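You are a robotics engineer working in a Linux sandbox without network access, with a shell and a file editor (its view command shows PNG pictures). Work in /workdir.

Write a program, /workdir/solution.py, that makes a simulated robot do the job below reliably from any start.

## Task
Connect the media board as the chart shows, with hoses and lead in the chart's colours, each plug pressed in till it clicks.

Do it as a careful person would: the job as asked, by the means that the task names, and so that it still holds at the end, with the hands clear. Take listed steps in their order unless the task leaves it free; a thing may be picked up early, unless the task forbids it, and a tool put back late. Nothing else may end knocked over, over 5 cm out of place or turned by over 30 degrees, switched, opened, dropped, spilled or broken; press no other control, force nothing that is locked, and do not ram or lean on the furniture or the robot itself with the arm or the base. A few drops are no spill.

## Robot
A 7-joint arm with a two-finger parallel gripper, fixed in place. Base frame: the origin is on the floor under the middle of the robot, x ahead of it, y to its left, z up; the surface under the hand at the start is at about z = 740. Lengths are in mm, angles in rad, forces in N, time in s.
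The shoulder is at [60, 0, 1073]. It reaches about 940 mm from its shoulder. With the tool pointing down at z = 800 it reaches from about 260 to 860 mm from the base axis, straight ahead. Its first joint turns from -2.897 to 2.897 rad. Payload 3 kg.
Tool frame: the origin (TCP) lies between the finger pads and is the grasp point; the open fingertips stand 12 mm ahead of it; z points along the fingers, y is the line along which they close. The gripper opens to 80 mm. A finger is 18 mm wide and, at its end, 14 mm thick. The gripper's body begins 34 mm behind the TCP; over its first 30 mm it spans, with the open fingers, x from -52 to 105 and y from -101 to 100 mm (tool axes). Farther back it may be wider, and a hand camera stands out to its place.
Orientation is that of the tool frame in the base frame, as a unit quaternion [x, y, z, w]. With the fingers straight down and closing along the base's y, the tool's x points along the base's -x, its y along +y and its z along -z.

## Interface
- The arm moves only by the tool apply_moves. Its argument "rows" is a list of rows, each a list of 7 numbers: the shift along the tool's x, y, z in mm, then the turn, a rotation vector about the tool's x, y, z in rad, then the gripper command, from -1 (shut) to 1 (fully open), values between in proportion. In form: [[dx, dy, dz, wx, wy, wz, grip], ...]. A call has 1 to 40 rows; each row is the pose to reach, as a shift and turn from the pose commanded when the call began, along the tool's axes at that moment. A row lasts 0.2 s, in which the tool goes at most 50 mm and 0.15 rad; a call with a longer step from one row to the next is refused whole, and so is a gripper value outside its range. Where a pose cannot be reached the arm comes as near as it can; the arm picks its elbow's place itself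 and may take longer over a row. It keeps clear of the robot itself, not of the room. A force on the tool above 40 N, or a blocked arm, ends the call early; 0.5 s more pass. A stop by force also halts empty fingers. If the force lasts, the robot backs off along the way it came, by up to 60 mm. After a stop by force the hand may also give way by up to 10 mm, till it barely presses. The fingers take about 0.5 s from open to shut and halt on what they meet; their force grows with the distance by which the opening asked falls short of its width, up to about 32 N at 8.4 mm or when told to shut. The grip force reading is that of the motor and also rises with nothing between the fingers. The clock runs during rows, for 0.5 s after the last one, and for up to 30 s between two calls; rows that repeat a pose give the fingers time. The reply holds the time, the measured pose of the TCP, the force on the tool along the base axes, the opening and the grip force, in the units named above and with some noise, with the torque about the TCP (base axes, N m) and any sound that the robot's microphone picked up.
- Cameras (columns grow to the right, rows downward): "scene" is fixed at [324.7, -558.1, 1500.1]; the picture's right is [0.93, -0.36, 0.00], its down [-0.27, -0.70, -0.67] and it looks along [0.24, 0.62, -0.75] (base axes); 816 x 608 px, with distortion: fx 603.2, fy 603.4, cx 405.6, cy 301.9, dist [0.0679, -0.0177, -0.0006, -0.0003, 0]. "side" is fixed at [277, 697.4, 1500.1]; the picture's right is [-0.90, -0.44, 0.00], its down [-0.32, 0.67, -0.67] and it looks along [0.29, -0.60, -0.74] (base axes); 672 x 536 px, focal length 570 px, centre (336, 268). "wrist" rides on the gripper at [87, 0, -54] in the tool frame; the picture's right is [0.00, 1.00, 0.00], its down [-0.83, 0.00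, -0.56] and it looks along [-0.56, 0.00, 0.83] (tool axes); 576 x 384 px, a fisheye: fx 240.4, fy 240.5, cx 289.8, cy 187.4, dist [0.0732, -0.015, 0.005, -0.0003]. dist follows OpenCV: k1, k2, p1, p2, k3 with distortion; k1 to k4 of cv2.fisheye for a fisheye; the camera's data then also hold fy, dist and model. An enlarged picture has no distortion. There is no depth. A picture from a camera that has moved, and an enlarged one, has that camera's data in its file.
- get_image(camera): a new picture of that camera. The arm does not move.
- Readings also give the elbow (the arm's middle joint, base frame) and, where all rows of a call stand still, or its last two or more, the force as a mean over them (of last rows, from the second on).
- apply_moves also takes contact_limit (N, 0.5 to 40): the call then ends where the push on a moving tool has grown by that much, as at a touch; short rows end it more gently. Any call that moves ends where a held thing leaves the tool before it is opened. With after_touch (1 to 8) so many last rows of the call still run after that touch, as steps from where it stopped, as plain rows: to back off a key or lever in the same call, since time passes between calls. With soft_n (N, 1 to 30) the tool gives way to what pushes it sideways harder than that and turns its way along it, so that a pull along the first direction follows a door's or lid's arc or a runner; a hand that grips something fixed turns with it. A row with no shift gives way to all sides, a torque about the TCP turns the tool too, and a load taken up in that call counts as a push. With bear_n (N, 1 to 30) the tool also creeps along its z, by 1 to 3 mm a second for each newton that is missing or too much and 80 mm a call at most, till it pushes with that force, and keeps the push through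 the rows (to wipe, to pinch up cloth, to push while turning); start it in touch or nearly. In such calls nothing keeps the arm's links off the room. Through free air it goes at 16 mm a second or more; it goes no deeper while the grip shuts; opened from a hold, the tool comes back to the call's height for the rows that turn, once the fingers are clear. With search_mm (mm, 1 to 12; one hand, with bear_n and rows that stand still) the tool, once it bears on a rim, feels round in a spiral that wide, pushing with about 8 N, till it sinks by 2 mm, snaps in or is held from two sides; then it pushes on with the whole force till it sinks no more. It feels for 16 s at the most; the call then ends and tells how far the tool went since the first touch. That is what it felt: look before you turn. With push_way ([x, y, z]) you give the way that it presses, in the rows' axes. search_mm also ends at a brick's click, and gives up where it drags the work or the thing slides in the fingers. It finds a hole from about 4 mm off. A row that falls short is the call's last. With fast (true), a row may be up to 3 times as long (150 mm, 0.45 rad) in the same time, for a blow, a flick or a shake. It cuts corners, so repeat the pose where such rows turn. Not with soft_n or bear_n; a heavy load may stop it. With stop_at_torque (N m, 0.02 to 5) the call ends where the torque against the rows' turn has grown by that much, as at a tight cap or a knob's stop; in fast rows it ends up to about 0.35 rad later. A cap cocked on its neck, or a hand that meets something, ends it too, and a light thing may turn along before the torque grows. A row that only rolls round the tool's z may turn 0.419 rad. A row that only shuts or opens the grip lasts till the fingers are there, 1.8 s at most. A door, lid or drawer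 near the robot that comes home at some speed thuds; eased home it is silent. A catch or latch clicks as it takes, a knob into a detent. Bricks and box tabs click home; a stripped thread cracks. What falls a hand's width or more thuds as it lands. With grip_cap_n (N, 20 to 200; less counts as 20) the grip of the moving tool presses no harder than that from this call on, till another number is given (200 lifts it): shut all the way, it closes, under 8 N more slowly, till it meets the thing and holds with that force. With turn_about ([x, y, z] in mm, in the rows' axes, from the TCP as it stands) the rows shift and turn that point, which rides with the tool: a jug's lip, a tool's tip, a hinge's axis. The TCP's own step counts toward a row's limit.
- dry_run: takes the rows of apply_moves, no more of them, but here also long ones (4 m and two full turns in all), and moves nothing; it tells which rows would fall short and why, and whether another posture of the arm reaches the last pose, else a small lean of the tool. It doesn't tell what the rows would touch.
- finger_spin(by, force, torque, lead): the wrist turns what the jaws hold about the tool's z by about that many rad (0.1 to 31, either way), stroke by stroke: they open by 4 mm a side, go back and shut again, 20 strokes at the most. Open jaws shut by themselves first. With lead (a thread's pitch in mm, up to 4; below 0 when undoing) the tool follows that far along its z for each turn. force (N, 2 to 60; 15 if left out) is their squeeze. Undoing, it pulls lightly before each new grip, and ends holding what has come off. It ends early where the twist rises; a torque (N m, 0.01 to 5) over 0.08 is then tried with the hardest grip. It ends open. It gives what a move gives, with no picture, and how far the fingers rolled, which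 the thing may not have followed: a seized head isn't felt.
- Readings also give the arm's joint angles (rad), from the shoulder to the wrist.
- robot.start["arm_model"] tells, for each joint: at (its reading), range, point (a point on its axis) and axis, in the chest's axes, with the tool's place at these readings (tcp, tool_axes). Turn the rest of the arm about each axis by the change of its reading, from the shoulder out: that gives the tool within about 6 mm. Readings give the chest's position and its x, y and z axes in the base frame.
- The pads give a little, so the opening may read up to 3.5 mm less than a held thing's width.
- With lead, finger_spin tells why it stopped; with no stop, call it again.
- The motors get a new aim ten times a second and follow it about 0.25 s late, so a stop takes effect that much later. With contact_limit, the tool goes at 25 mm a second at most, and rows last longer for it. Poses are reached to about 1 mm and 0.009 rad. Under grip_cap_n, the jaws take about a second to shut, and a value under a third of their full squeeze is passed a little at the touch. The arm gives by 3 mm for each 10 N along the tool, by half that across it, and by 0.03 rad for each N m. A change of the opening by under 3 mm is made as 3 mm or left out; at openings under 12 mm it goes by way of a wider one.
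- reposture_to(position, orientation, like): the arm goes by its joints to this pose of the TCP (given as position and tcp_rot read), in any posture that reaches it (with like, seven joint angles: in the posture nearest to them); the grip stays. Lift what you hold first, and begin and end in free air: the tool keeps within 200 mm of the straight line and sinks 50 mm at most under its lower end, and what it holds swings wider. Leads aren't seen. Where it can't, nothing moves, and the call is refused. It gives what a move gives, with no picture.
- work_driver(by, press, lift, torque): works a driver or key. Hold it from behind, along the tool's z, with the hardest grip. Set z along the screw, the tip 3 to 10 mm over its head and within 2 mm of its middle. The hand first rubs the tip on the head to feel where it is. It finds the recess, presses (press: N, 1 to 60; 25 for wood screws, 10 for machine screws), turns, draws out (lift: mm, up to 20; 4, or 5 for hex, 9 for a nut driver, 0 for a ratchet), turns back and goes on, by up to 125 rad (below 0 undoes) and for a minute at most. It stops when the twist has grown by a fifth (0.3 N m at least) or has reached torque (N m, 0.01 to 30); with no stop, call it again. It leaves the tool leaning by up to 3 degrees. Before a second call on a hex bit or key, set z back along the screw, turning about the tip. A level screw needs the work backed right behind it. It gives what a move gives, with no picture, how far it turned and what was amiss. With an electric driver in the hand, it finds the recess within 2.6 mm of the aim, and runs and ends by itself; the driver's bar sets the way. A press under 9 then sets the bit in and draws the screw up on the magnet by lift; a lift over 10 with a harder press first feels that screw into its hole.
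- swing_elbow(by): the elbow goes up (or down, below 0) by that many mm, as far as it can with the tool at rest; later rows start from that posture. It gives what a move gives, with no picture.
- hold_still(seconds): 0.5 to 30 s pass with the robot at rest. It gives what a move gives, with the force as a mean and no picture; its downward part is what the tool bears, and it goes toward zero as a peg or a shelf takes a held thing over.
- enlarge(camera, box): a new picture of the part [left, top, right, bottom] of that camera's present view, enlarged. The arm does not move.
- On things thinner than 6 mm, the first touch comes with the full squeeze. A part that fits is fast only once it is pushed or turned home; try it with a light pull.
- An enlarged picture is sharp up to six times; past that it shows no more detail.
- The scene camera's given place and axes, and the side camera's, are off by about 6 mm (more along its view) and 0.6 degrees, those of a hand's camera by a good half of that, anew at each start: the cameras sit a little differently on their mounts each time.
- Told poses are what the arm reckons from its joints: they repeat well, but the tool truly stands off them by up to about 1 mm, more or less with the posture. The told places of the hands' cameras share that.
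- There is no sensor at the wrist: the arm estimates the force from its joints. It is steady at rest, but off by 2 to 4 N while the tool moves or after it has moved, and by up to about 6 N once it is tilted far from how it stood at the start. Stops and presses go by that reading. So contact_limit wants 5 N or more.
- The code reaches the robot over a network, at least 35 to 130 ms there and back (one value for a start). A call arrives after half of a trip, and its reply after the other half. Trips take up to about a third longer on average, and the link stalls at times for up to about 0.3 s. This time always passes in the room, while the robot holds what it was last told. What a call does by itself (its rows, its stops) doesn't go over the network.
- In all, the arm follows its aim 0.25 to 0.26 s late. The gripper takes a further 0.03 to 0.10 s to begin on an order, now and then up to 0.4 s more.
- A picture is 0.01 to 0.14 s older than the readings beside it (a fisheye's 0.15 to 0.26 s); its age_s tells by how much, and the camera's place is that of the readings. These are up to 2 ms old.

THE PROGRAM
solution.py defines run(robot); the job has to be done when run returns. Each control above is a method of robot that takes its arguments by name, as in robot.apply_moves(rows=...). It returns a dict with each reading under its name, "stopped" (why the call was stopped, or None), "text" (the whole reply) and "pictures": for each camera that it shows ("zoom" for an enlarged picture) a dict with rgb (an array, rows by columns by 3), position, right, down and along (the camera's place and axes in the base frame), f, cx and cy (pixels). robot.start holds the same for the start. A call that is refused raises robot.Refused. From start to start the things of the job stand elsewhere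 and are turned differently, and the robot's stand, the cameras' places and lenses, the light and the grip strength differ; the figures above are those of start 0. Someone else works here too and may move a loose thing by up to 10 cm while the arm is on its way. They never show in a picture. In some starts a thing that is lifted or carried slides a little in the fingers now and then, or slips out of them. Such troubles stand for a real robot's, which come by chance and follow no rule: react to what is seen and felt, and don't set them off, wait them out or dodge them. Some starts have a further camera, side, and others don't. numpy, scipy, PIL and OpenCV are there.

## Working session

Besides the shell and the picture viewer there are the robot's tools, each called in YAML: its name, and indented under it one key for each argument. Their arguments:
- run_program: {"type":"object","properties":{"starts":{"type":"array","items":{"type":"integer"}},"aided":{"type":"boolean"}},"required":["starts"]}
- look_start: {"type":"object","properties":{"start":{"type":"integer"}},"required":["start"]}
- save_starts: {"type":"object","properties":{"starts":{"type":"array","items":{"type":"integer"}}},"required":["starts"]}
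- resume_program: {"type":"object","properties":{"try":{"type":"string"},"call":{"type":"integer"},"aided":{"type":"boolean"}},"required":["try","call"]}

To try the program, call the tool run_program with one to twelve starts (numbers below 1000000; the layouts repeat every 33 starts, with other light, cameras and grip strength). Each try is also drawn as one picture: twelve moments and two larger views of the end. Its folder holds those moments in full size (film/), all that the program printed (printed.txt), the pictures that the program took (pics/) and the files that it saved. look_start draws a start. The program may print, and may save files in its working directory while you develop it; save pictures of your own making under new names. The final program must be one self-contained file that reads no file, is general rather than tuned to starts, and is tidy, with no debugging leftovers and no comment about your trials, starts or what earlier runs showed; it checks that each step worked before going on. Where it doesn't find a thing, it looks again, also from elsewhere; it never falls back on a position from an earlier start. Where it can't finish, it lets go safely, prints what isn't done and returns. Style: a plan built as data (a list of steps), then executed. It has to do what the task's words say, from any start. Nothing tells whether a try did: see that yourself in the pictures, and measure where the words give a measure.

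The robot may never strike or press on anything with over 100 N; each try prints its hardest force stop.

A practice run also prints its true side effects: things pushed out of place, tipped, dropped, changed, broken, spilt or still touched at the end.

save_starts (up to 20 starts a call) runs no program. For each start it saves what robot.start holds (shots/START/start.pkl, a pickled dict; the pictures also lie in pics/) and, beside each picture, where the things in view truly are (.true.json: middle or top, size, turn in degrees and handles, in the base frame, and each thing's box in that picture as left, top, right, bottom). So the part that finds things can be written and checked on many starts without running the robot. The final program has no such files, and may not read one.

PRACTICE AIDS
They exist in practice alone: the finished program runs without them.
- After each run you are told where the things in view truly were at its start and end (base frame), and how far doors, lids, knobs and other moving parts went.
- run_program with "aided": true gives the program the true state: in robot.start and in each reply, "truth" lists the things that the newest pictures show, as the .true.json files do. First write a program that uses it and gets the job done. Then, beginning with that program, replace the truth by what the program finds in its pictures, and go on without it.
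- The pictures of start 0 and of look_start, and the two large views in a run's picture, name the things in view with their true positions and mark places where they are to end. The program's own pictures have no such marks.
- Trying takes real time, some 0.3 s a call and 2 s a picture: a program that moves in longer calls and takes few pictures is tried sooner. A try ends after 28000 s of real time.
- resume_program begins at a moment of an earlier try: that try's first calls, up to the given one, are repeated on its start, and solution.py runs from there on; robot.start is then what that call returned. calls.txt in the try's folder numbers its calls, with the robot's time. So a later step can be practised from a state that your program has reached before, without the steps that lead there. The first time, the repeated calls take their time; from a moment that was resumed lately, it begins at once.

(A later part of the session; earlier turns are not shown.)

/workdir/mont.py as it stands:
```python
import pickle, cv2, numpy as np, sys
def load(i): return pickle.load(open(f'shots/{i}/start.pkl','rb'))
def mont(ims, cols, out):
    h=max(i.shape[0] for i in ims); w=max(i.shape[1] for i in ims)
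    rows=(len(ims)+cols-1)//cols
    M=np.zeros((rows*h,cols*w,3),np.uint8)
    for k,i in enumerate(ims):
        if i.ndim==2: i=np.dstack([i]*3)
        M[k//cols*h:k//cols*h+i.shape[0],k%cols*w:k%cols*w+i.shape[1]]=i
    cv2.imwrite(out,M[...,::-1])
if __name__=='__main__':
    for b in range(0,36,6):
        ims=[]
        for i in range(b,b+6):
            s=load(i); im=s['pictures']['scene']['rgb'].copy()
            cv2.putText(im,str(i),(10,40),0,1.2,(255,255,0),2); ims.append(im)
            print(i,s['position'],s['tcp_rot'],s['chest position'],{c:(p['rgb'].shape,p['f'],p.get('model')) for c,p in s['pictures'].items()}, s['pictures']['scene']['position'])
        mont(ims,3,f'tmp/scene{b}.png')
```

View /workdir/tmp/a.png

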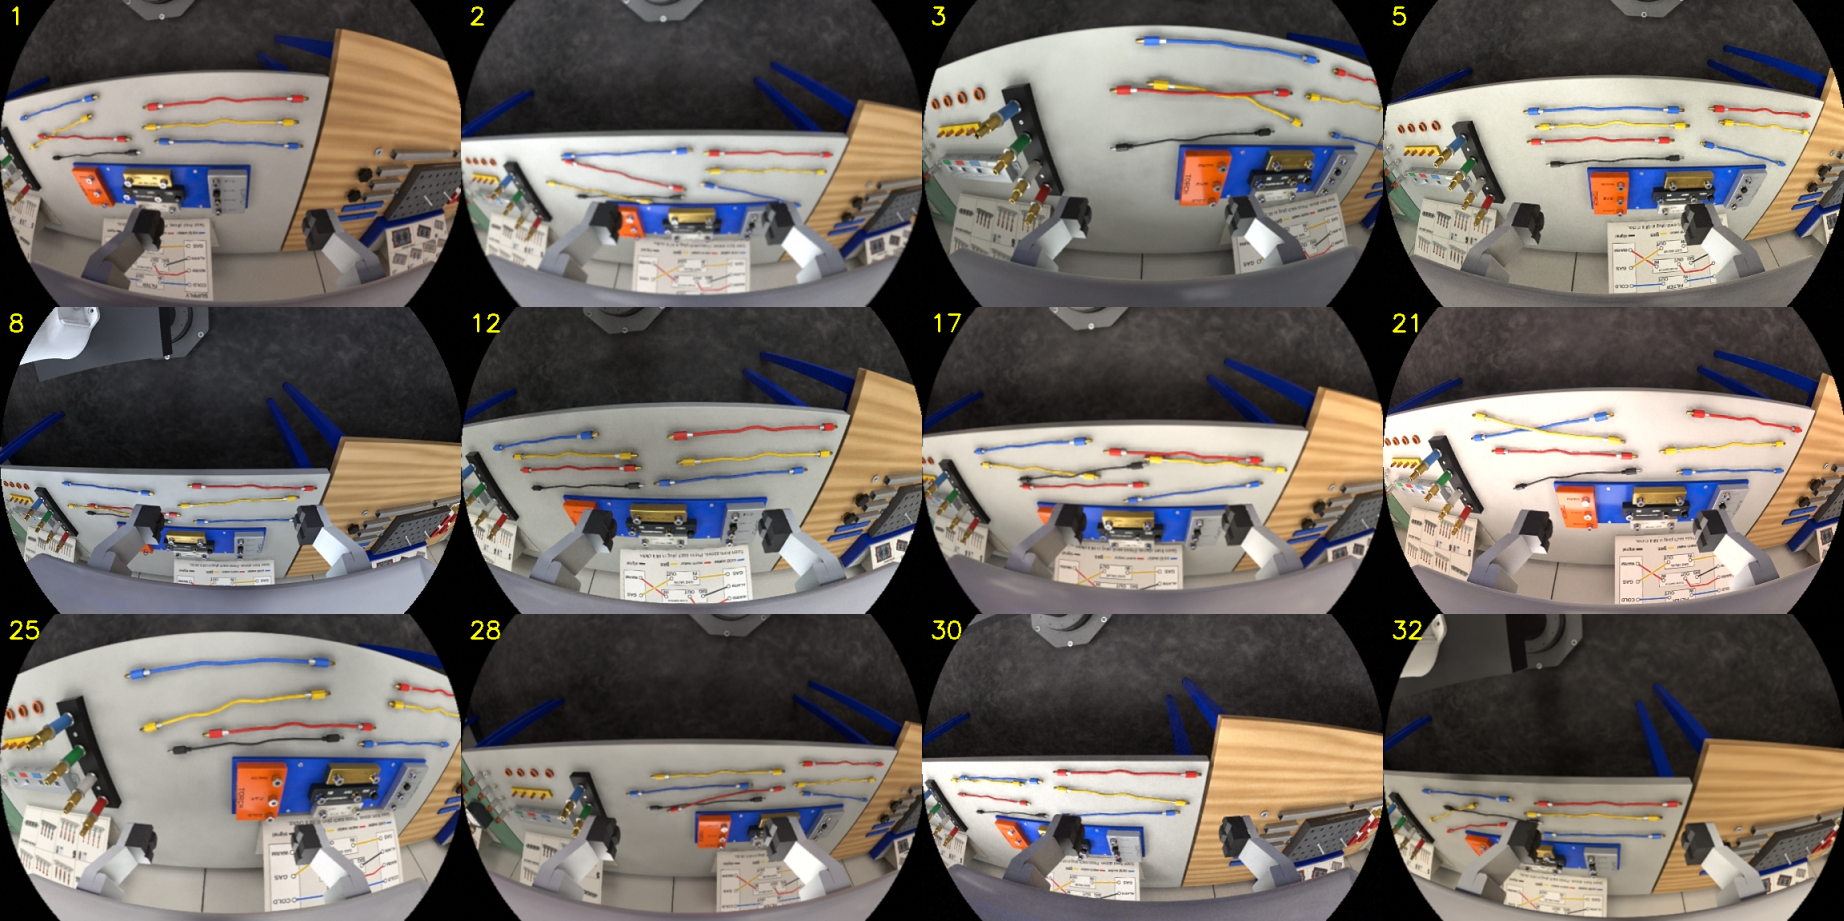

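```bash
mkdir -p /workdir/src && cd /workdir && cat > src/00_head.py <<'EOF'
"""Connects the media board as its chart shows: six hoses and a lead, each plug pressed till it clicks.

Lengths are in mm and forces in N; angles are in degrees, except joint angles and rows (rad).
"""
import itertools
from dataclasses import dataclass

import cv2
import numpy as np
from scipy.optimize import least_squares
from scipy.spatial.transform import Rotation

# The board in its own frame: the origin is on the bench under its middle, x points to the chart
# and y to the supply block.
SOCKETS = {
    'supply cold': (53, 178), 'supply warm': (12, 178), 'supply alarm': (-23, 178), 'supply gas': (-58, 178),
    'filter in': (53, 48), 'filter out': (53, -48),
    'switch sig': (0, 75), 'switch out': (0, 22), 'switch in': (0, -72),
    'valve in': (-53, 48), 'valve out': (-53, -48),
    'torch cold': (53, -178), 'torch gas': (0, -178), 'torch warm': (-53, -178),
}
LEAD_SOCKETS = ('supply alarm', 'switch sig')
PLATE_TOP, BLOCK_TOP, SOCKET_TOP = 13.0, 39.0, 53.5
PLATE = (-80, 80, -260, 260)
BLOCKS = {
    'supply': (-73, 73, 159, 250), 'torch': (-73, 73, -250, -159),
    'filter': (34, 72, -66, 66), 'switch': (-19, 19, -90, 90), 'valve': (-72, -34, -66, 66),
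}
BENCH = (-305, 90, -560, 400)
BENCH_HEIGHT = 740.0


class Trouble(Exception):
    """A step did not go as it should."""
EOF
cat > src/10_geometry.py <<'EOF'


# ---------------------------------------------------------------- geometry

UP = np.array([0.0, 0.0, 1.0])


def norm(v):
    return np.linalg.norm(v, axis=-1)


def unit(v):
    v = np.asarray(v, float)
    return v / (norm(v)[..., None] + 1e-12)


def turn(axis, degrees):
    return Rotation.from_rotvec(unit(axis) * np.radians(degrees)).as_matrix()


def rotvec(matrix):
    return Rotation.from_matrix(matrix).as_rotvec()


def toward(degrees):
    """The level unit vector with this azimuth."""
    return np.array([np.cos(np.radians(degrees)), np.sin(np.radians(degrees)), 0.0])


def azimuth(v):
    return float(np.degrees(np.arctan2(v[1], v[0])))


def grid(*axes):
    return np.stack(np.meshgrid(*axes, indexing='ij'), -1).astype(float)


@dataclass
class Pose:
    """A frame: its origin, and its axes as columns."""
    at: np.ndarray
    axes: np.ndarray

    def __matmul__(self, other):
        return Pose(self.outer(other.at), self.axes @ other.axes)

    def inverse(self):
        return Pose(-self.at @ self.axes, self.axes.T)

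    def outer(self, points):
        return np.asarray(points, float) @ self.axes.T + self.at

    def inner(self, points):
        return (np.asarray(points, float) - self.at) @ self.axes

    def shifted(self, by):
        return Pose(self.at + by, self.axes)

    def steps_to(self, goal, shift, twist):
        """Evenly spaced poses up to the goal, at most shift mm and twist rad apart."""
        way, spin = goal.at - self.at, rotvec(self.axes.T @ goal.axes)
        count = int(np.ceil(max(1, norm(way) / shift, norm(spin) / twist)))
        return [Pose(self.at + way * part, self.axes @ Rotation.from_rotvec(spin * part).as_matrix())
                for part in np.arange(1, count + 1) / count]


def upright(at, heading):
    """The tool pointing straight down, its camera looking along the heading."""
    return Pose(np.asarray(at, float), turn(UP, heading) @ np.diag([-1.0, 1.0, -1.0]))
EOF
cat > src/20_camera.py <<'EOF'


# ---------------------------------------------------------------- pictures

def ramp(value, zero, one):
    return np.clip((value - zero) / (one - zero), 0.0, 1.0)


def likeness(rgb, colour):
    """How much each pixel (0..1 floats) looks like a named colour, from 0 to 1."""
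    hsv = cv2.cvtColor(rgb.reshape(1, -1, 3).astype(np.float32), cv2.COLOR_RGB2HSV).reshape(rgb.shape)
    hue, saturation, value = np.moveaxis(hsv, -1, 0)
    if colour == 'black':
        return ramp(value, 0.42, 0.24) * ramp(saturation * value, 0.12, 0.06)
    if colour == 'steel':
        return ramp(value, 0.12, 0.3) * ramp(saturation, 0.55, 0.25)
    middle, width, least = {'blue': (222, 28, 0.25), 'red': (0, 16, 0.3), 'yellow': (48, 20, 0.25),
                            'brass': (42, 24, 0.2), 'orange': (20, 16, 0.45)}[colour]
    off = np.abs((hue - middle + 180) % 360 - 180)
    return ramp(off, width, 0.55 * width) * ramp(saturation, least, least + 0.2) * ramp(value, 0.04, 0.12)


class View:
    """A picture with its camera; mount corrects the camera's told place."""

    def __init__(self, picture, mount=None):
        self.lens = picture
        self.rgb = picture['rgb'].astype(np.float32) / 255
        axes = np.column_stack([picture['right'], picture['down'], picture['along']])
        self.told = Pose(np.array(picture['position'], float), axes)
        self.pose = self.told if mount is None else self.told @ mount

    def project(self, points):
        x, y, z = np.moveaxis(self.pose.inner(points), -1, 0)
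        lens = self.lens
        if lens.get('model') == 'fisheye':
            off_axis = np.hypot(x, y) + 1e-9
            angle = np.arctan2(off_axis, z)
            scale = angle * np.polyval([*lens['dist'][::-1], 1], angle ** 2) / off_axis
        else:
            scale = 1 / np.maximum(z, 1.0)
            if lens.get('dist') is not None:
                k1, k2, _, _, k3 = lens['dist']
                scale = scale * np.polyval([k3, k2, k1, 1], np.minimum((x * x + y * y) * scale ** 2, 1.5))
        return np.stack([x * scale * lens['f'] + lens['cx'], y * scale * lens.get('fy', lens['f']) + lens['cy']], -1)

    def shows(self, points, margin=0):
        pixels = self.project(points)
        return np.all((pixels > margin) & (pixels < np.array(self.rgb.shape[1::-1]) - 1 - margin), axis=-1)

    def sample(self, points, image=None):
        """The picture's values (or those of an image made from it) at a 2D array of points."""
        image = self.rgb if image is None else image
        return cv2.remap(image, self.project(points).astype(np.float32), None, cv2.INTER_LINEAR,
                         borderMode=cv2.BORDER_REPLICATE)
EOF
cat > src/40_board.py <<'EOF'


# ---------------------------------------------------------------- finding the board

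def socket_points():
    return np.array([(x, y, SOCKET_TOP) for x, y in SOCKETS.values()])


def spot_board(view):
    """The board's rough frame, from its orange block and blue plate, and how well these fit (0..1)."""
    plan = grid(np.arange(200, 1100, 4), np.arange(-800, 800, 4), [BENCH_HEIGHT + BLOCK_TOP - 8])[:, :, 0]
    orange, blue = likeness(view.rgb, 'orange'), likeness(view.rgb, 'blue')
    mask = ((view.sample(plan, orange) > 0.5) & view.shows(plan)).astype(np.uint8)
    _, _, stats, middles = cv2.connectedComponentsWithStats(cv2.morphologyEx(mask, cv2.MORPH_OPEN, np.ones((4, 4))))
    across = np.linspace(-68, 68, 7)
    patches = [(orange, grid(across, np.linspace(-245, -164, 5), [BLOCK_TOP])),
               (blue, grid(across * 1.1, [-140, -120, -100, 100, 120, 140], [PLATE_TOP])),
               (1 - np.maximum(orange, blue), grid(across, np.linspace(164, 245, 5), [BLOCK_TOP])),
               (1 - np.maximum(orange, blue), grid([-90], np.linspace(-250, 250, 15), [0]))]

    def fits(guesses):
        spins = Rotation.from_euler('z', guesses[:, 2], degrees=True).as_matrix()
        origins = np.column_stack([guesses[:, :2], np.full(len(guesses), BENCH_HEIGHT)])
        total = 1.0
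        for image, patch in patches:
            points = patch.reshape(-1, 3) @ spins.transpose(0, 2, 1) + origins[:, None]
            total = total * (view.sample(points, image) * view.shows(points)).mean(1)
        return total

    best, frame = 0.0, None
    for area, (column, row) in zip(stats[1:, 4], middles[1:]):
        if not 250 < area < 2000:
            continue
        block = plan[int(row), int(column)]
        guesses = np.array([[*(block + 205 * toward(yaw + 90))[:2], yaw] for yaw in range(-180, 180, 3)])
        for step in (8, 3):
            steps = np.arange(-3, 4) * step
            guesses = guesses[fits(guesses).argmax()] + grid(steps, steps, steps / 5).reshape(-1, 3)
        scores = fits(guesses)
        if scores.max() > best:
            x, y, yaw = guesses[scores >= 0.98 * scores.max()].mean(0)
            best, frame = scores.max(), Pose(np.array([x, y, BENCH_HEIGHT]), turn(UP, yaw))
    return best, frame


def ring_centres(view, frame):
    """Points at the height of the sockets' mouths where the view shows a bore inside a rim."""
    cell = 0.33
    plan = frame.outer(grid(np.arange(-105, 105, cell), np.arange(-230, 230, cell), [SOCKET_TOP])[:, :, 0])
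    grey = cv2.GaussianBlur(view.sample(plan).mean(2), (0, 0), 0.8)
    slope = cv2.Sobel(grey, cv2.CV_32F, 0, 1) + 1j * cv2.Sobel(grey, cv2.CV_32F, 1, 0)
    edges = slope ** 2 / (np.abs(slope) ** 2 + 0.1 ** 2)
    span = np.arange(-31, 32) * cell
    offset = span[:, None] + 1j * span[None] + 1e-9

    def circle(radius):
        weight = np.exp(-0.5 * ((np.abs(offset) - radius) / 0.35) ** 2)
        kernel = weight / weight.sum() * (offset / np.abs(offset)) ** 2
        return (cv2.filter2D(edges.real.astype(np.float32), -1, kernel.real)
                + cv2.filter2D(edges.imag.astype(np.float32), -1, kernel.imag))

    score = (circle(8.7) + np.maximum(circle(4.3), circle(3.3))) * view.shows(plan, 20)
    return plan[(score > 0.7) & (score >= cv2.dilate(score, np.ones((41, 41))))]


def name_rings(rings, frame):
    """Matches ring centres to the pattern of the sockets: a list of (socket number, centre)."""
    best = []
    seen = frame.inner(rings)
    for yaw in sorted(np.arange(-6, 6.1, 0.75), key=abs):
        offsets = seen[None] - (socket_points() @ turn(UP, yaw).T)[:, None]
        for shift in offsets[norm(offsets) < 35]:
            pairs = np.argwhere(norm(offsets - shift) < 3.0)
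            if len(pairs) > max(len(best), 3):
                best = pairs
    return [(socket, rings[ring]) for socket, ring in best]


def adjust_board(sightings, frame):
    """Fits the board, its sockets and the wrist camera's mount to (view, socket number, pixel) sightings."""
    def unpack(x):
        mount = Pose(x[:3], Rotation.from_rotvec(x[3:6], degrees=True).as_matrix())
        board = frame @ Pose(x[6:9], turn(UP, x[9]))
        return mount, board, board.outer(socket_points() + np.pad(x[10:].reshape(-1, 2), ((0, 0), (0, 1))))

    def misfits(x):
        mount, _, sockets = unpack(x)
        for view, _, _ in sightings:
            view.pose = view.told @ mount
        pixels = [view.project(sockets[socket]) - pixel for view, socket, pixel in sightings]
        return np.concatenate([*pixels, x[:3] / 6, x[3:6] / 0.7, x[8:9] / 4, x[10:] / 1.0])

    fit = least_squares(misfits, np.zeros(10 + 2 * len(SOCKETS)), loss='soft_l1')
    return *unpack(fit.x), np.median(np.abs(fit.fun[:2 * len(sightings)]))
EOF
cat > lib.py <<'EOF'
import glob,pickle,time,sys,json
exec(compile(''.join(open(f).read() for f in sorted(glob.glob('/workdir/src/*.py'))),'all','exec'))
from mont import mont,load
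np.set_printoptions(suppress=True,precision=2,linewidth=160)
def u8(a): return np.ascontiguousarray((np.clip(a,0,1)*255).astype(np.uint8))
EOF
cat > t1.py <<'EOF'
from lib import *
for i in range(40):
    s=load(i); out=[]; t=time.time()
    for c,p in s['pictures'].items():
        b,f=spot_board(View(p)); out.append('%s %.2f %s %5.1f'%(c,b,f.at[:2].round(),azimuth(f.axes[:,0])) if f else c+' none')
    print(i,' | '.join(out),round(time.time()-t,1))
EOF
python3 t1.py
```

```text
0 scene 0.86 [734.  85.]   0.5 | wrist 0.79 [739.  91.]  -0.5 | side 0.70 [743.  93.]  -1.2 0.1
1 scene 0.74 [698. 148.]   0.0 | wrist 0.78 [691. 145.]  -0.1 | side 0.63 [689. 163.]   0.1 0.1
2 scene 0.92 [798. 130.]   0.4 | wrist 0.60 [779. 141.]   0.2 | side 0.86 [785. 138.]   0.2 0.1
3 scene 0.70 [684. 139.]  -0.9 | wrist 0.74 [682. 140.]  -0.7 | side none 0.1
4 scene 0.98 [800.  81.]  -0.3 | wrist 0.61 [788.  90.]  -0.7 | side 0.89 [801.  96.]  -0.3 0.1
5 scene 0.79 [706.  33.]  -1.0 | wrist 0.89 [688.  38.]  -0.8 | side none 0.1
6 scene 0.91 [700. 141.]  -0.6 | wrist 0.19 [666. 137.]  -5.2 | side 0.91 [670. 143.]   0.4 0.1
7 scene 0.30 [737. 125.]  -1.1 | wrist 0.55 [724. 144.]  -2.2 | side 0.86 [739. 144.]  -0.5 0.1
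8 scene 0.94 [738. 184.]   0.5 | wrist none | side 0.91 [737. 193.]  -0.2 0.1
9 scene 0.95 [799. 148.]  -0.7 | wrist 0.78 [793. 137.]  -0.4 | side 0.90 [792. 153.]   0.0 0.1
10 scene 0.93 [762. 137.]  -0.7 | wrist none | side 0.76 [745. 158.]  -0.5 0.1
11 scene 0.70 [790. 202.]  -0.2 | wrist 0.58 [778. 192.]   0.3 | side 0.87 [812. 187.]  -1.0 0.1
12 scene 0.76 [695. 260.]  -0.1 | wrist 0.32 [674. 229.]  -2.2 | side none 0.1
13 scene 0.91 [793.  88.]  -0.3 | wrist 0.51 [786.  93.]  -0.4 | side 0.83 [789.  96.]  -0.5 0.1
14 scene 0.92 [708. 152.]  -0.3 | wrist 0.48 [672. 145.]  -0.6 | side 0.94 [695. 144.]   0.2 0.1
15 scene 0.70 [794. 161.]  -0.2 | wrist 0.82 [795. 140.]  -0.8 | side 0.66 [779. 157.]  -0.3 0.1
16 scene 0.52 [698.  83.]  -0.3 | wrist 0.96 [693.  89.]  -0.9 | side 0.63 [691. 100.]   0.0 0.1
17 scene 0.85 [735. 233.]  -0.1 | wrist none | side 0.89 [744. 255.]  -0.7 0.1
18 scene 0.79 [793.  46.]   1.2 | wrist 0.69 [795.  41.]   0.9 | side 0.68 [794.  43.]  -1.4 0.1
19 scene 0.94 [676. 135.]   0.1 | wrist 0.93 [646. 142.]  -1.1 | side 0.82 [654. 161.]  -0.7 0.1
20 scene 0.58 [794. 121.]   0.5 | wrist 0.60 [794. 131.]  -2.0 | side 0.69 [813. 162.]  -1.4 0.1
21 scene 0.24 [599. -70.]  88.7 | wrist 0.39 [767. 141.]   9.0 | side 0.17 [709.  86.]  30.3 0.1
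22 scene 0.67 [748. 106.]  -0.2 | wrist 0.68 [747.  98.]  -2.6 | side 0.50 [729. 108.]   4.1 0.1
23 scene 0.16 [635. 232.]  19.3 | wrist 0.51 [718. 197.]   5.4 | side 0.72 [740. 205.]   0.2 0.1
24 scene 0.89 [733. 191.]  -0.9 | wrist 0.86 [734. 193.]  -1.1 | side 0.22 [696. 183.]  15.6 0.1
25 scene 0.86 [695.  77.]  -0.7 | wrist 0.87 [695.  83.]  -0.5 | side 0.94 [701.  89.]   0.3 0.1
26 scene 0.34 [730.  59.]  -1.6 | wrist 0.85 [730.  89.]   0.6 | side 0.78 [743.  82.]  -0.6 0.1
27 scene 0.78 [748. 244.]  -0.6 | wrist 0.50 [738. 233.]  -0.7 | side 0.85 [737. 241.]   0.4 0.1
28 scene 0.75 [788.  97.]  -1.2 | wrist 0.74 [783.  85.]   0.7 | side 0.75 [792. 106.]  -0.1 0.1
29 scene 0.92 [727. 137.]   0.4 | wrist 0.94 [736. 135.]  -0.9 | side 0.86 [742. 123.]  -1.3 0.1
30 scene 0.95 [780. 141.]   0.3 | wrist 0.65 [792. 141.]  -1.8 | side 0.68 [802. 129.]  -0.7 0.1
31 scene 0.90 [732.  90.]   0.3 | wrist 0.34 [741. 100.]   2.5 | side 0.80 [732.  89.]   0.5 0.1
32 scene 0.71 [685. 158.]   0.8 | wrist 0.25 [663. 128.]  -8.8 | side 0.73 [696. 132.]   0.0 0.1
33 scene 0.88 [745.  92.]   0.0 | wrist 0.29 [727.  89.]  -6.8 | side 0.88 [741.  88.]  -0.5 0.1
34 scene 0.64 [695. 166.]  -1.3 | wrist 0.73 [690. 141.]  -2.3 | side 0.50 [702. 137.]   0.2 0.1
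35 scene 0.74 [781. 137.]  -0.4 | wrist 0.30 [777. 149.]  -5.4 | side 0.79 [795. 138.]   0.0 0.1
36 scene 0.89 [696. 148.]  -0.3 | wrist 0.79 [689. 130.]  -1.2 | side 0.72 [691. 142.]  -1.2 0.1
37 scene 0.92 [784.  81.]  -0.6 | wrist 0.64 [773.  89.]   0.0 | side 0.90 [805.  93.]   0.6 0.1
38 scene 0.90 [695.  41.]  -1.0 | wrist 0.89 [688.  38.]  -0.2 | side 0.89 [696.  35.]  -0.8 0.1
39 scene 0.74 [703. 134.]  -0.4 | wrist none | side 0.74 [687. 157.]   0.1 0.1
```

```bash
cd /workdir && cat > t1.py <<'EOF'
from lib import *
ims=[]
for i,c in [(21,'scene'),(23,'scene'),(3,'side'),(5,'side'),(24,'side'),(7,'scene')]:
    v=View(load(i)['pictures'][c]); ims.append(cv2.resize(u8(v.rgb),(600,450),interpolation=cv2.INTER_AREA))
mont(ims,3,'tmp/a.png')
for i in range(40):
    s=load(i); vs=[View(p) for p in s['pictures'].values()]
    f=max((spot_board(v) for v in vs),key=lambda r:r[0])[1]
    o=''
    for v in vs:
        for P in (grid(np.linspace(-50,50,9),np.linspace(-230,-190,7),[39]),grid(np.linspace(-50,50,9),[-120,-110,110,120],[13]),grid(np.linspace(-250,-120,19),np.linspace(-300,300,40),[0])):
            c=np.median(v.sample(f.outer(P[:,:,0])).reshape(-1,3),0); h=cv2.cvtColor(c[None,None],cv2.COLOR_RGB2HSV)[0,0]; o+=' %3d %.2f %.2f,'%tuple(h)
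        o+=' |'
    print('%2d'%i,o)
EOF
python3 t1.py
```

```text
 0   27 0.96 1.00, 222 0.86 0.92,  43 0.06 0.85, |  20 0.57 1.00, 222 0.86 0.88,  54 0.05 0.80, |  17 0.60 0.96, 224 0.73 0.76,  56 0.05 0.70, |
 1   23 0.99 0.87, 222 0.88 0.61,  39 0.04 0.65, |  15 0.69 0.93, 226 0.79 0.64,  25 0.11 0.72, |  23 0.97 0.85, 225 0.82 0.59,  93 0.02 0.62, |
 2   23 0.99 0.80, 223 0.87 0.61,  58 0.03 0.67, |  20 0.82 0.89, 225 0.80 0.79,  48 0.02 0.80, |  22 0.96 0.81, 223 0.88 0.64, 127 0.02 0.67, |
 3   15 0.61 0.91, 227 0.59 0.63,  37 0.08 0.66, |  16 0.70 0.94, 223 0.85 0.69,  62 0.05 0.71, |  18 0.52 0.99, 226 0.58 0.78,  49 0.07 0.81, |
 4   22 0.96 0.99, 221 0.88 0.74,  23 0.13 0.80, |  20 0.76 0.84, 224 0.80 0.68,  25 0.12 0.75, |  23 0.99 0.85, 223 0.88 0.64,  41 0.04 0.65, |
 5   18 0.65 1.00, 226 0.71 0.81,  31 0.14 0.86, |  21 0.84 0.99, 221 0.83 0.82,  48 0.10 0.86, |  20 0.49 0.98, 230 0.68 0.82,  61 0.09 0.83, |
 6   21 0.96 0.64, 222 0.88 0.50,  55 0.05 0.47, | 326 0.04 0.39, 221 0.67 0.45,  38 0.04 0.54, |  21 0.95 0.72, 222 0.88 0.54,  31 0.07 0.52, |
 7   19 0.84 0.83, 345 0.17 0.29,  34 0.16 0.67, |  20 0.68 0.91, 224 0.73 0.72,  39 0.15 0.79, |  22 0.95 0.89, 221 0.87 0.64,  56 0.10 0.66, |
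 8   22 0.98 0.74, 223 0.89 0.56,  30 0.02 0.58, | 312 0.01 0.43, 226 0.77 0.69, 202 0.04 0.70, |  20 0.93 0.62, 224 0.89 0.46,  25 0.03 0.46, |
 9   24 0.97 0.83, 222 0.89 0.61, 106 0.03 0.60, |  18 0.77 0.77, 225 0.75 0.56,  35 0.12 0.64, |  22 0.98 0.77, 224 0.83 0.57,  23 0.04 0.56, |
10   22 1.00 0.75, 223 0.89 0.59,  17 0.02 0.55, |  15 0.54 0.99, 224 0.84 0.85,  43 0.01 0.84, |  22 0.99 0.75, 224 0.85 0.57, 254 0.00 0.56, |
11   18 0.87 0.75, 224 0.82 0.56,  32 0.09 0.56, |  19 0.87 0.91, 199 0.24 0.27,  40 0.09 0.68, |  20 0.94 0.72, 223 0.85 0.53,  36 0.11 0.53, |
12   20 0.91 0.77, 222 0.87 0.62,  49 0.06 0.50, | 249 0.07 0.16, 224 0.79 0.62,  44 0.08 0.57, | 337 0.09 0.57, 223 0.84 0.60,  95 0.03 0.44, |
13   19 0.86 0.97, 222 0.85 0.74,  24 0.15 0.81, |  21 0.63 0.98, 223 0.75 0.91,  29 0.09 0.95, |  18 0.69 0.93, 225 0.77 0.77,  27 0.10 0.81, |
14   20 0.79 0.86, 224 0.84 0.75, 196 0.10 0.67, |  19 0.73 0.93, 224 0.76 0.74, 196 0.02 0.76, |  22 0.99 0.80, 223 0.90 0.63,  54 0.03 0.58, |
15   21 0.94 0.80, 224 0.82 0.59,  39 0.04 0.58, |  19 0.85 0.94, 224 0.78 0.69,  39 0.09 0.68, |  18 0.83 0.93, 226 0.68 0.70,  37 0.09 0.65, |
16   16 0.55 0.90, 227 0.72 0.74, 163 0.04 0.71, |  21 0.87 0.97, 223 0.84 0.81,  37 0.04 0.76, |  22 0.98 0.84, 223 0.83 0.59,  37 0.10 0.61, |
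17   22 0.99 0.68, 222 0.89 0.48,  37 0.12 0.58, |  30 0.16 0.40, 224 0.77 0.76,  33 0.12 0.86, |  17 0.81 0.85, 225 0.77 0.63,  33 0.12 0.68, |
18   21 0.95 0.75, 223 0.86 0.56,  50 0.06 0.54, |  19 0.82 0.89, 223 0.79 0.68,  51 0.06 0.64, |  19 0.77 0.84, 225 0.76 0.72, 126 0.03 0.68, |
19   19 0.84 0.88, 223 0.84 0.70,  32 0.08 0.68, |  22 0.95 0.86, 223 0.85 0.64,  32 0.10 0.65, |  18 0.72 0.87, 225 0.78 0.65,  28 0.10 0.72, |
20    9 0.64 0.66,  53 0.10 0.49,  33 0.04 0.67, |  17 0.75 0.72, 218 0.78 0.49,  37 0.03 0.69, |  23 0.95 0.69, 223 0.88 0.61, 186 0.06 0.63, |
21   16 0.73 0.81,  12 0.12 0.39, 222 0.01 0.71, |  23 0.72 1.00, 223 0.81 0.87,  24 0.14 0.98, |  10 0.48 0.98, 226 0.56 0.92, 137 0.01 0.90, |
22   21 0.94 0.84, 224 0.84 0.58,  33 0.09 0.63, |  14 0.63 0.90, 224 0.78 0.60,  50 0.06 0.65, |  17 0.69 0.95, 225 0.70 0.64,  44 0.12 0.72, |
23   20 0.17 0.50, 238 0.52 0.42,  16 0.04 0.58, |  17 0.80 0.79, 224 0.83 0.58,  26 0.07 0.63, |  20 0.98 0.68, 223 0.89 0.48,  15 0.08 0.57, |
24   16 0.74 0.85, 224 0.77 0.67,  56 0.03 0.63, |  17 0.69 0.84, 223 0.89 0.70, 188 0.04 0.64, |  16 0.48 0.99, 228 0.68 0.76,  33 0.09 0.77, |
25   16 0.67 0.88, 225 0.74 0.76,  67 0.04 0.74, |  17 0.77 0.90, 223 0.83 0.69,  36 0.07 0.71, |  22 0.99 0.95, 221 0.86 0.69,  32 0.15 0.77, |
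26   16 0.75 0.75,  31 0.26 0.35,  35 0.03 0.58, |  18 0.81 0.85, 224 0.81 0.65,  42 0.04 0.60, |  13 0.67 0.92, 227 0.68 0.68,  18 0.11 0.66, |
27   23 0.98 0.85, 223 0.89 0.63,  60 0.05 0.61, |  16 0.71 0.95, 224 0.82 0.73,  31 0.09 0.77, |  22 0.99 0.80, 222 0.89 0.58,  36 0.08 0.58, |
28   21 0.97 0.57, 223 0.90 0.40,  48 0.07 0.43, |  18 0.86 0.81, 225 0.80 0.56,  35 0.12 0.61, |  17 0.81 0.80, 227 0.59 0.59,  44 0.07 0.60, |
29   19 0.95 0.69, 223 0.84 0.47,  35 0.17 0.51, |  20 0.92 0.76, 222 0.83 0.55,  39 0.14 0.57, |  21 0.92 0.66, 223 0.84 0.53,  37 0.10 0.54, |
30   23 0.96 1.00, 223 0.88 0.82,   5 0.05 0.82, |  18 0.65 0.99, 225 0.76 0.91,  34 0.05 0.93, |  16 0.65 0.95, 226 0.71 0.74,  36 0.04 0.75, |
31   23 0.98 0.83, 223 0.87 0.64,  54 0.04 0.61, |  20 0.54 0.99, 233 0.66 0.91,  55 0.02 0.91, |  23 0.97 0.76, 223 0.87 0.59,  49 0.04 0.56, |
32   21 0.93 0.71, 227 0.76 0.53,  51 0.07 0.49, |  19 0.31 0.69, 231 0.42 0.62,  36 0.17 0.63, |  20 0.92 0.80, 222 0.85 0.57,  39 0.14 0.56, |
33   20 0.96 0.80, 222 0.84 0.56,  42 0.17 0.57, |  30 0.11 0.14, 222 0.83 0.56,  44 0.11 0.53, |  21 0.95 0.82, 222 0.84 0.59,  41 0.15 0.59, |
34   21 0.94 0.91, 225 0.64 0.53, 349 0.02 0.72, |  13 0.59 0.86, 224 0.82 0.68, 139 0.01 0.64, |  12 0.59 0.84, 228 0.63 0.64,  27 0.10 0.66, |
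35   22 0.92 0.86, 223 0.85 0.75, 177 0.04 0.77, |  18 0.75 0.87, 221 0.78 0.59,  29 0.03 0.75, |  14 0.73 0.95, 223 0.82 0.76,  40 0.03 0.78, |
36   18 0.79 0.94, 225 0.75 0.70,  34 0.05 0.71, |  18 0.82 0.89, 222 0.87 0.66,  50 0.04 0.68, |  16 0.61 0.99, 227 0.65 0.75,  41 0.04 0.75, |
37   18 0.78 0.89, 223 0.83 0.62,  32 0.13 0.67, |  19 0.87 0.85, 225 0.74 0.57,  26 0.13 0.67, |  21 0.97 0.85, 223 0.85 0.55,  32 0.13 0.61, |
38   20 0.91 0.96, 223 0.78 0.66,  31 0.14 0.75, |  17 0.69 0.99, 223 0.78 0.72,  34 0.20 0.88, |  21 0.93 0.90, 224 0.80 0.61,  27 0.16 0.73, |
39   23 0.92 0.81, 225 0.73 0.65, 198 0.05 0.75, |  12 0.44 0.97, 223 0.86 0.75, 220 0.03 0.78, |  22 0.95 0.66, 223 0.90 0.54, 211 0.07 0.58, |
```

View /workdir/tmp/a.png

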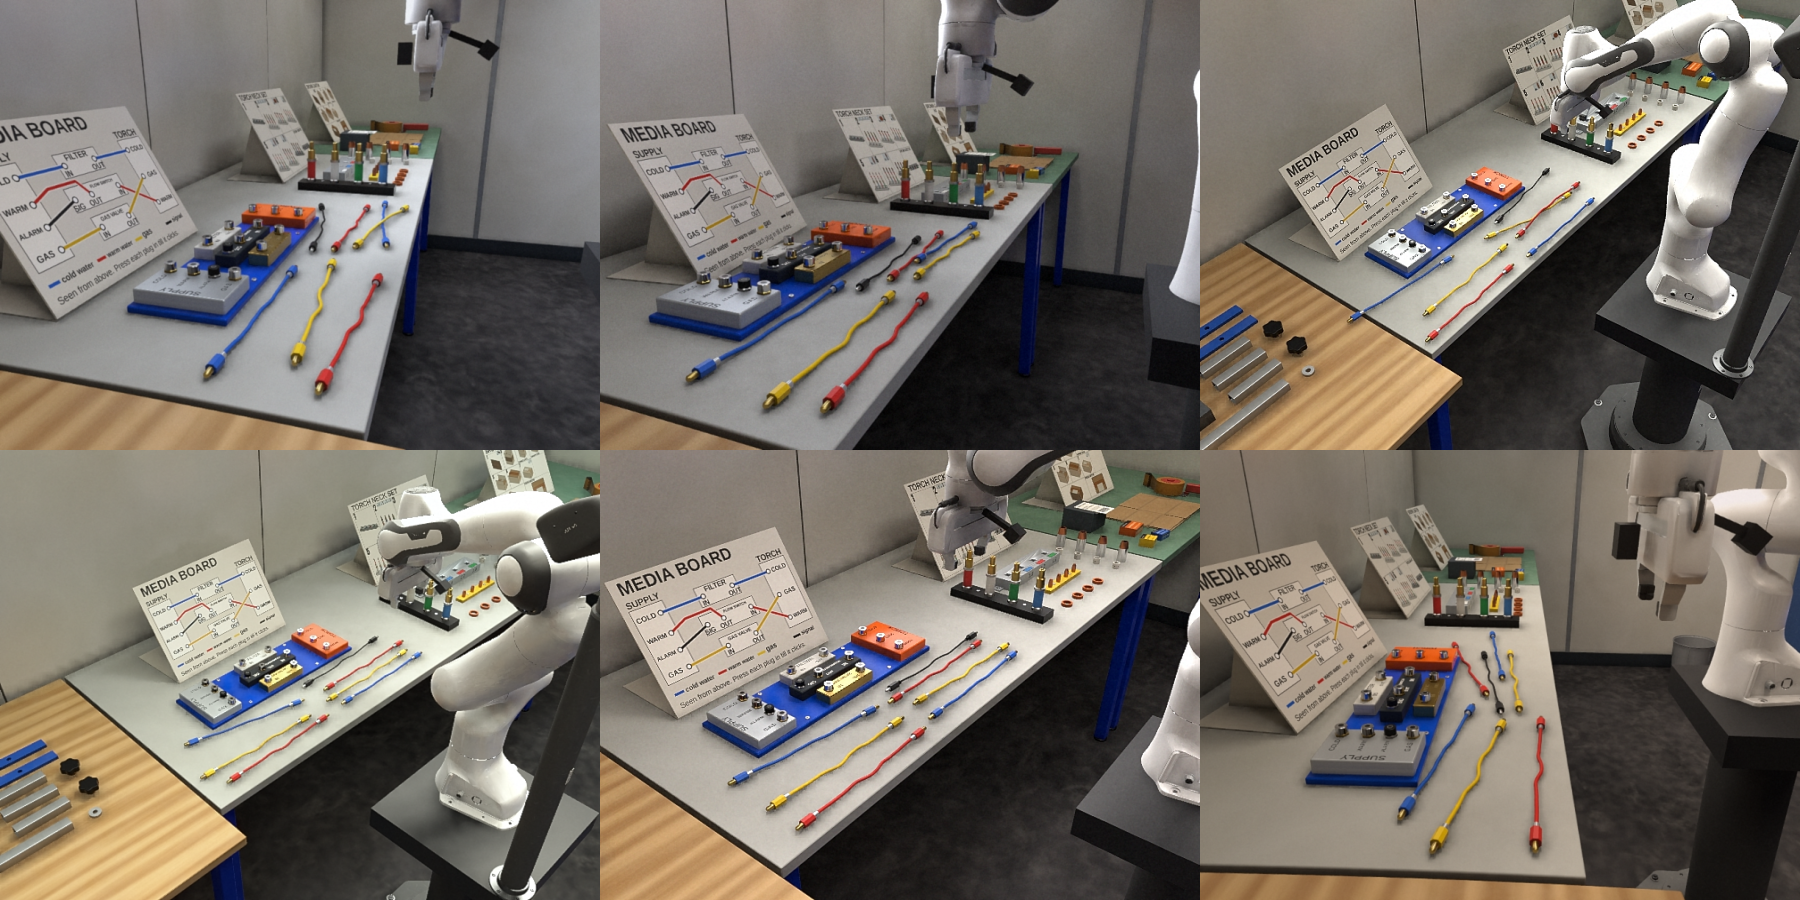

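```bash
cd /workdir && sed -i "s/'orange': (20, 16, 0.45)/'orange': (18, 18, 0.25)/" src/20_camera.py && cat > src/30_arm.py <<'EOF'


# ---------------------------------------------------------------- the arm

class Arm:
    """Moves the tool through poses of the base frame and takes pictures with the wrist camera."""

    def __init__(self, robot):
        self.robot = robot
        self.read(robot.start)
        self.aim = self.pose
        self.grip = 1.0
        self.wrist = View(robot.start['pictures']['wrist'])
        self.eye = self.pose.inverse() @ self.wrist.told
        self.mount = Pose(np.zeros(3), np.eye(3))

    def read(self, reply):
        self.pose = Pose(np.array(reply['position'], float), Rotation.from_quat(reply['tcp_rot']).as_matrix())
        self.force = np.array(reply['contact_force'], float)
        self.gap = reply['finger_gap']
        self.joints = np.array(reply['joint angles'], float)
        return reply

    def rows(self, poses):
        steps = [self.aim.inverse() @ pose for pose in poses]
        return [[*step.at.tolist(), *rotvec(step.axes).tolist(), self.grip] for step in steps]

    def move(self, *goals, gap=None, step=45.0, rest=0, pressing=False, **options):
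        """Goes through the goals; raises Trouble if it is stopped or falls short, unless it is pressing."""
        if gap is not None:
            self.grip = gap / 40 - 1
        poses = []
        for begin, goal in zip((self.aim, *goals), goals):
            poses += begin.steps_to(goal, step, 0.135)
        poses += poses[-1:] * rest
        while True:
            count = 1
            while count < min(len(poses), 40) and norm(rotvec(self.aim.axes.T @ poses[count].axes)) < 2.8:
                count += 1
            reply = self.read(self.robot.apply_moves(rows=self.rows(poses[:count]), **options))
            fault = reply['stopped'] or ('out of reach' if 'out of reach' in reply['text'] else None)
            self.aim = poses[count - 1] if pressing and not fault else self.pose
            poses = poses[count:]
            if fault and not pressing:
                raise Trouble(f'a move ended early ({fault})')
            if fault or not poses:
                return reply

    def reaches(self, *goals):
        """Whether the arm could go through the goals from where it is."""
        return 'every row is in reach' in self.robot.dry_run(rows=self.rows(goals))['text']

    def overview(self):
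        return View(self.robot.get_image(camera='wrist')['pictures']['wrist'], self.mount)

    def look(self, target, radius):
        """An enlarged wrist picture of a ball around the target."""
        self.wrist.pose = self.pose @ self.eye @ self.mount
        middle = self.wrist.project(target)
        size = np.array(self.wrist.rgb.shape[1::-1])
        half = np.clip(self.wrist.lens['f'] * np.arctan2(radius, norm(target - self.wrist.pose.at)), 40, 150)
        middle = np.clip(middle, half, size - half)
        box = [int(round(edge)) for edge in (*(middle - half), *(middle + half))]
        return View(self.robot.enlarge(camera='wrist', box=box)['pictures']['zoom'], self.mount)
EOF
cat > dev.py <<'EOF'


# ---- development hooks
import pickle as _pk, time as _tm
np.set_printoptions(suppress=True,precision=1,linewidth=200)
_N=[0]; _T0=_tm.time()
def _save(v,**kw):
    _pk.dump(dict(lens=v.lens,at=v.pose.at,axes=v.pose.axes,**kw),open('v%03d.pkl'%_N[0],'wb')); v.n=_N[0]; _N[0]+=1; return v
_look=Arm.look; _over=Arm.overview; _read=Arm.read
Arm.look=lambda s,t,r:_save(_look(s,t,r),target=t,radius=r,tcp=s.pose.at,R=s.pose.axes,time=s.time)
Arm.overview=lambda s:_save(_over(s),tcp=s.pose.at,R=s.pose.axes,time=s.time)
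def _rd(s,r): s.time=r['time']; s.reply=r; return _read(s,r)
Arm.read=_rd
EOF
cat > exp2.py <<'EOF'
def run(robot):
    arm=Arm(robot)
    sc,fr=max((spot_board(View(p)) for c,p in robot.start['pictures'].items() if c!='side'),key=lambda r:r[0])
    arm.move(upright([fr.at[0]-110,fr.at[1],1080],0),rest=2)
    sc2,fr=spot_board(arm.overview()); print(sc,sc2,fr.at,azimuth(fr.axes[:,0]))
    S=[]
    for (x,y,z,h),ty in [((-70,-190,200,70),-115),((-60,-115,200,0),-115),((-50,-20,200,-50),-115),((-50,20,200,60),115),((-60,115,200,0),115),((-90,190,200,-50),115)]:
        arm.move(fr@upright([x,y,z],h),rest=2); v=arm.look(fr.outer([0,ty,SOCKET_TOP]),115)
        t=_tm.time(); r=ring_centres(v,fr); m=name_rings(r,fr); print(len(r),len(m),round(_tm.time()-t,1),arm.joints); S+=[(v,k,v.project(p)) for k,p in m]
    mount,board,socks,err=adjust_board(S,fr); arm.mount=mount
    print(mount.at,np.degrees(rotvec(mount.axes)),board.at,azimuth(board.axes[:,0]),err); print((board.inner(socks)-socket_points())[:,:2].T)
    _pk.dump((board.at,board.axes,socks),open('board.pkl','wb'))
    for y,tys in [(330,[290]),(170,[290,50]),(-70,[50,-200]),(-300,[-200,-330])]:
        arm.move(board@upright([-230,y,260],0),rest=2)
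        for ty in tys: arm.look(board.outer([-190,ty,0]),160)
    print(arm.time,_tm.time()-_T0)
EOF
cat src/*.py dev.py exp2.py > solution.py
```

```text
(no output)
```

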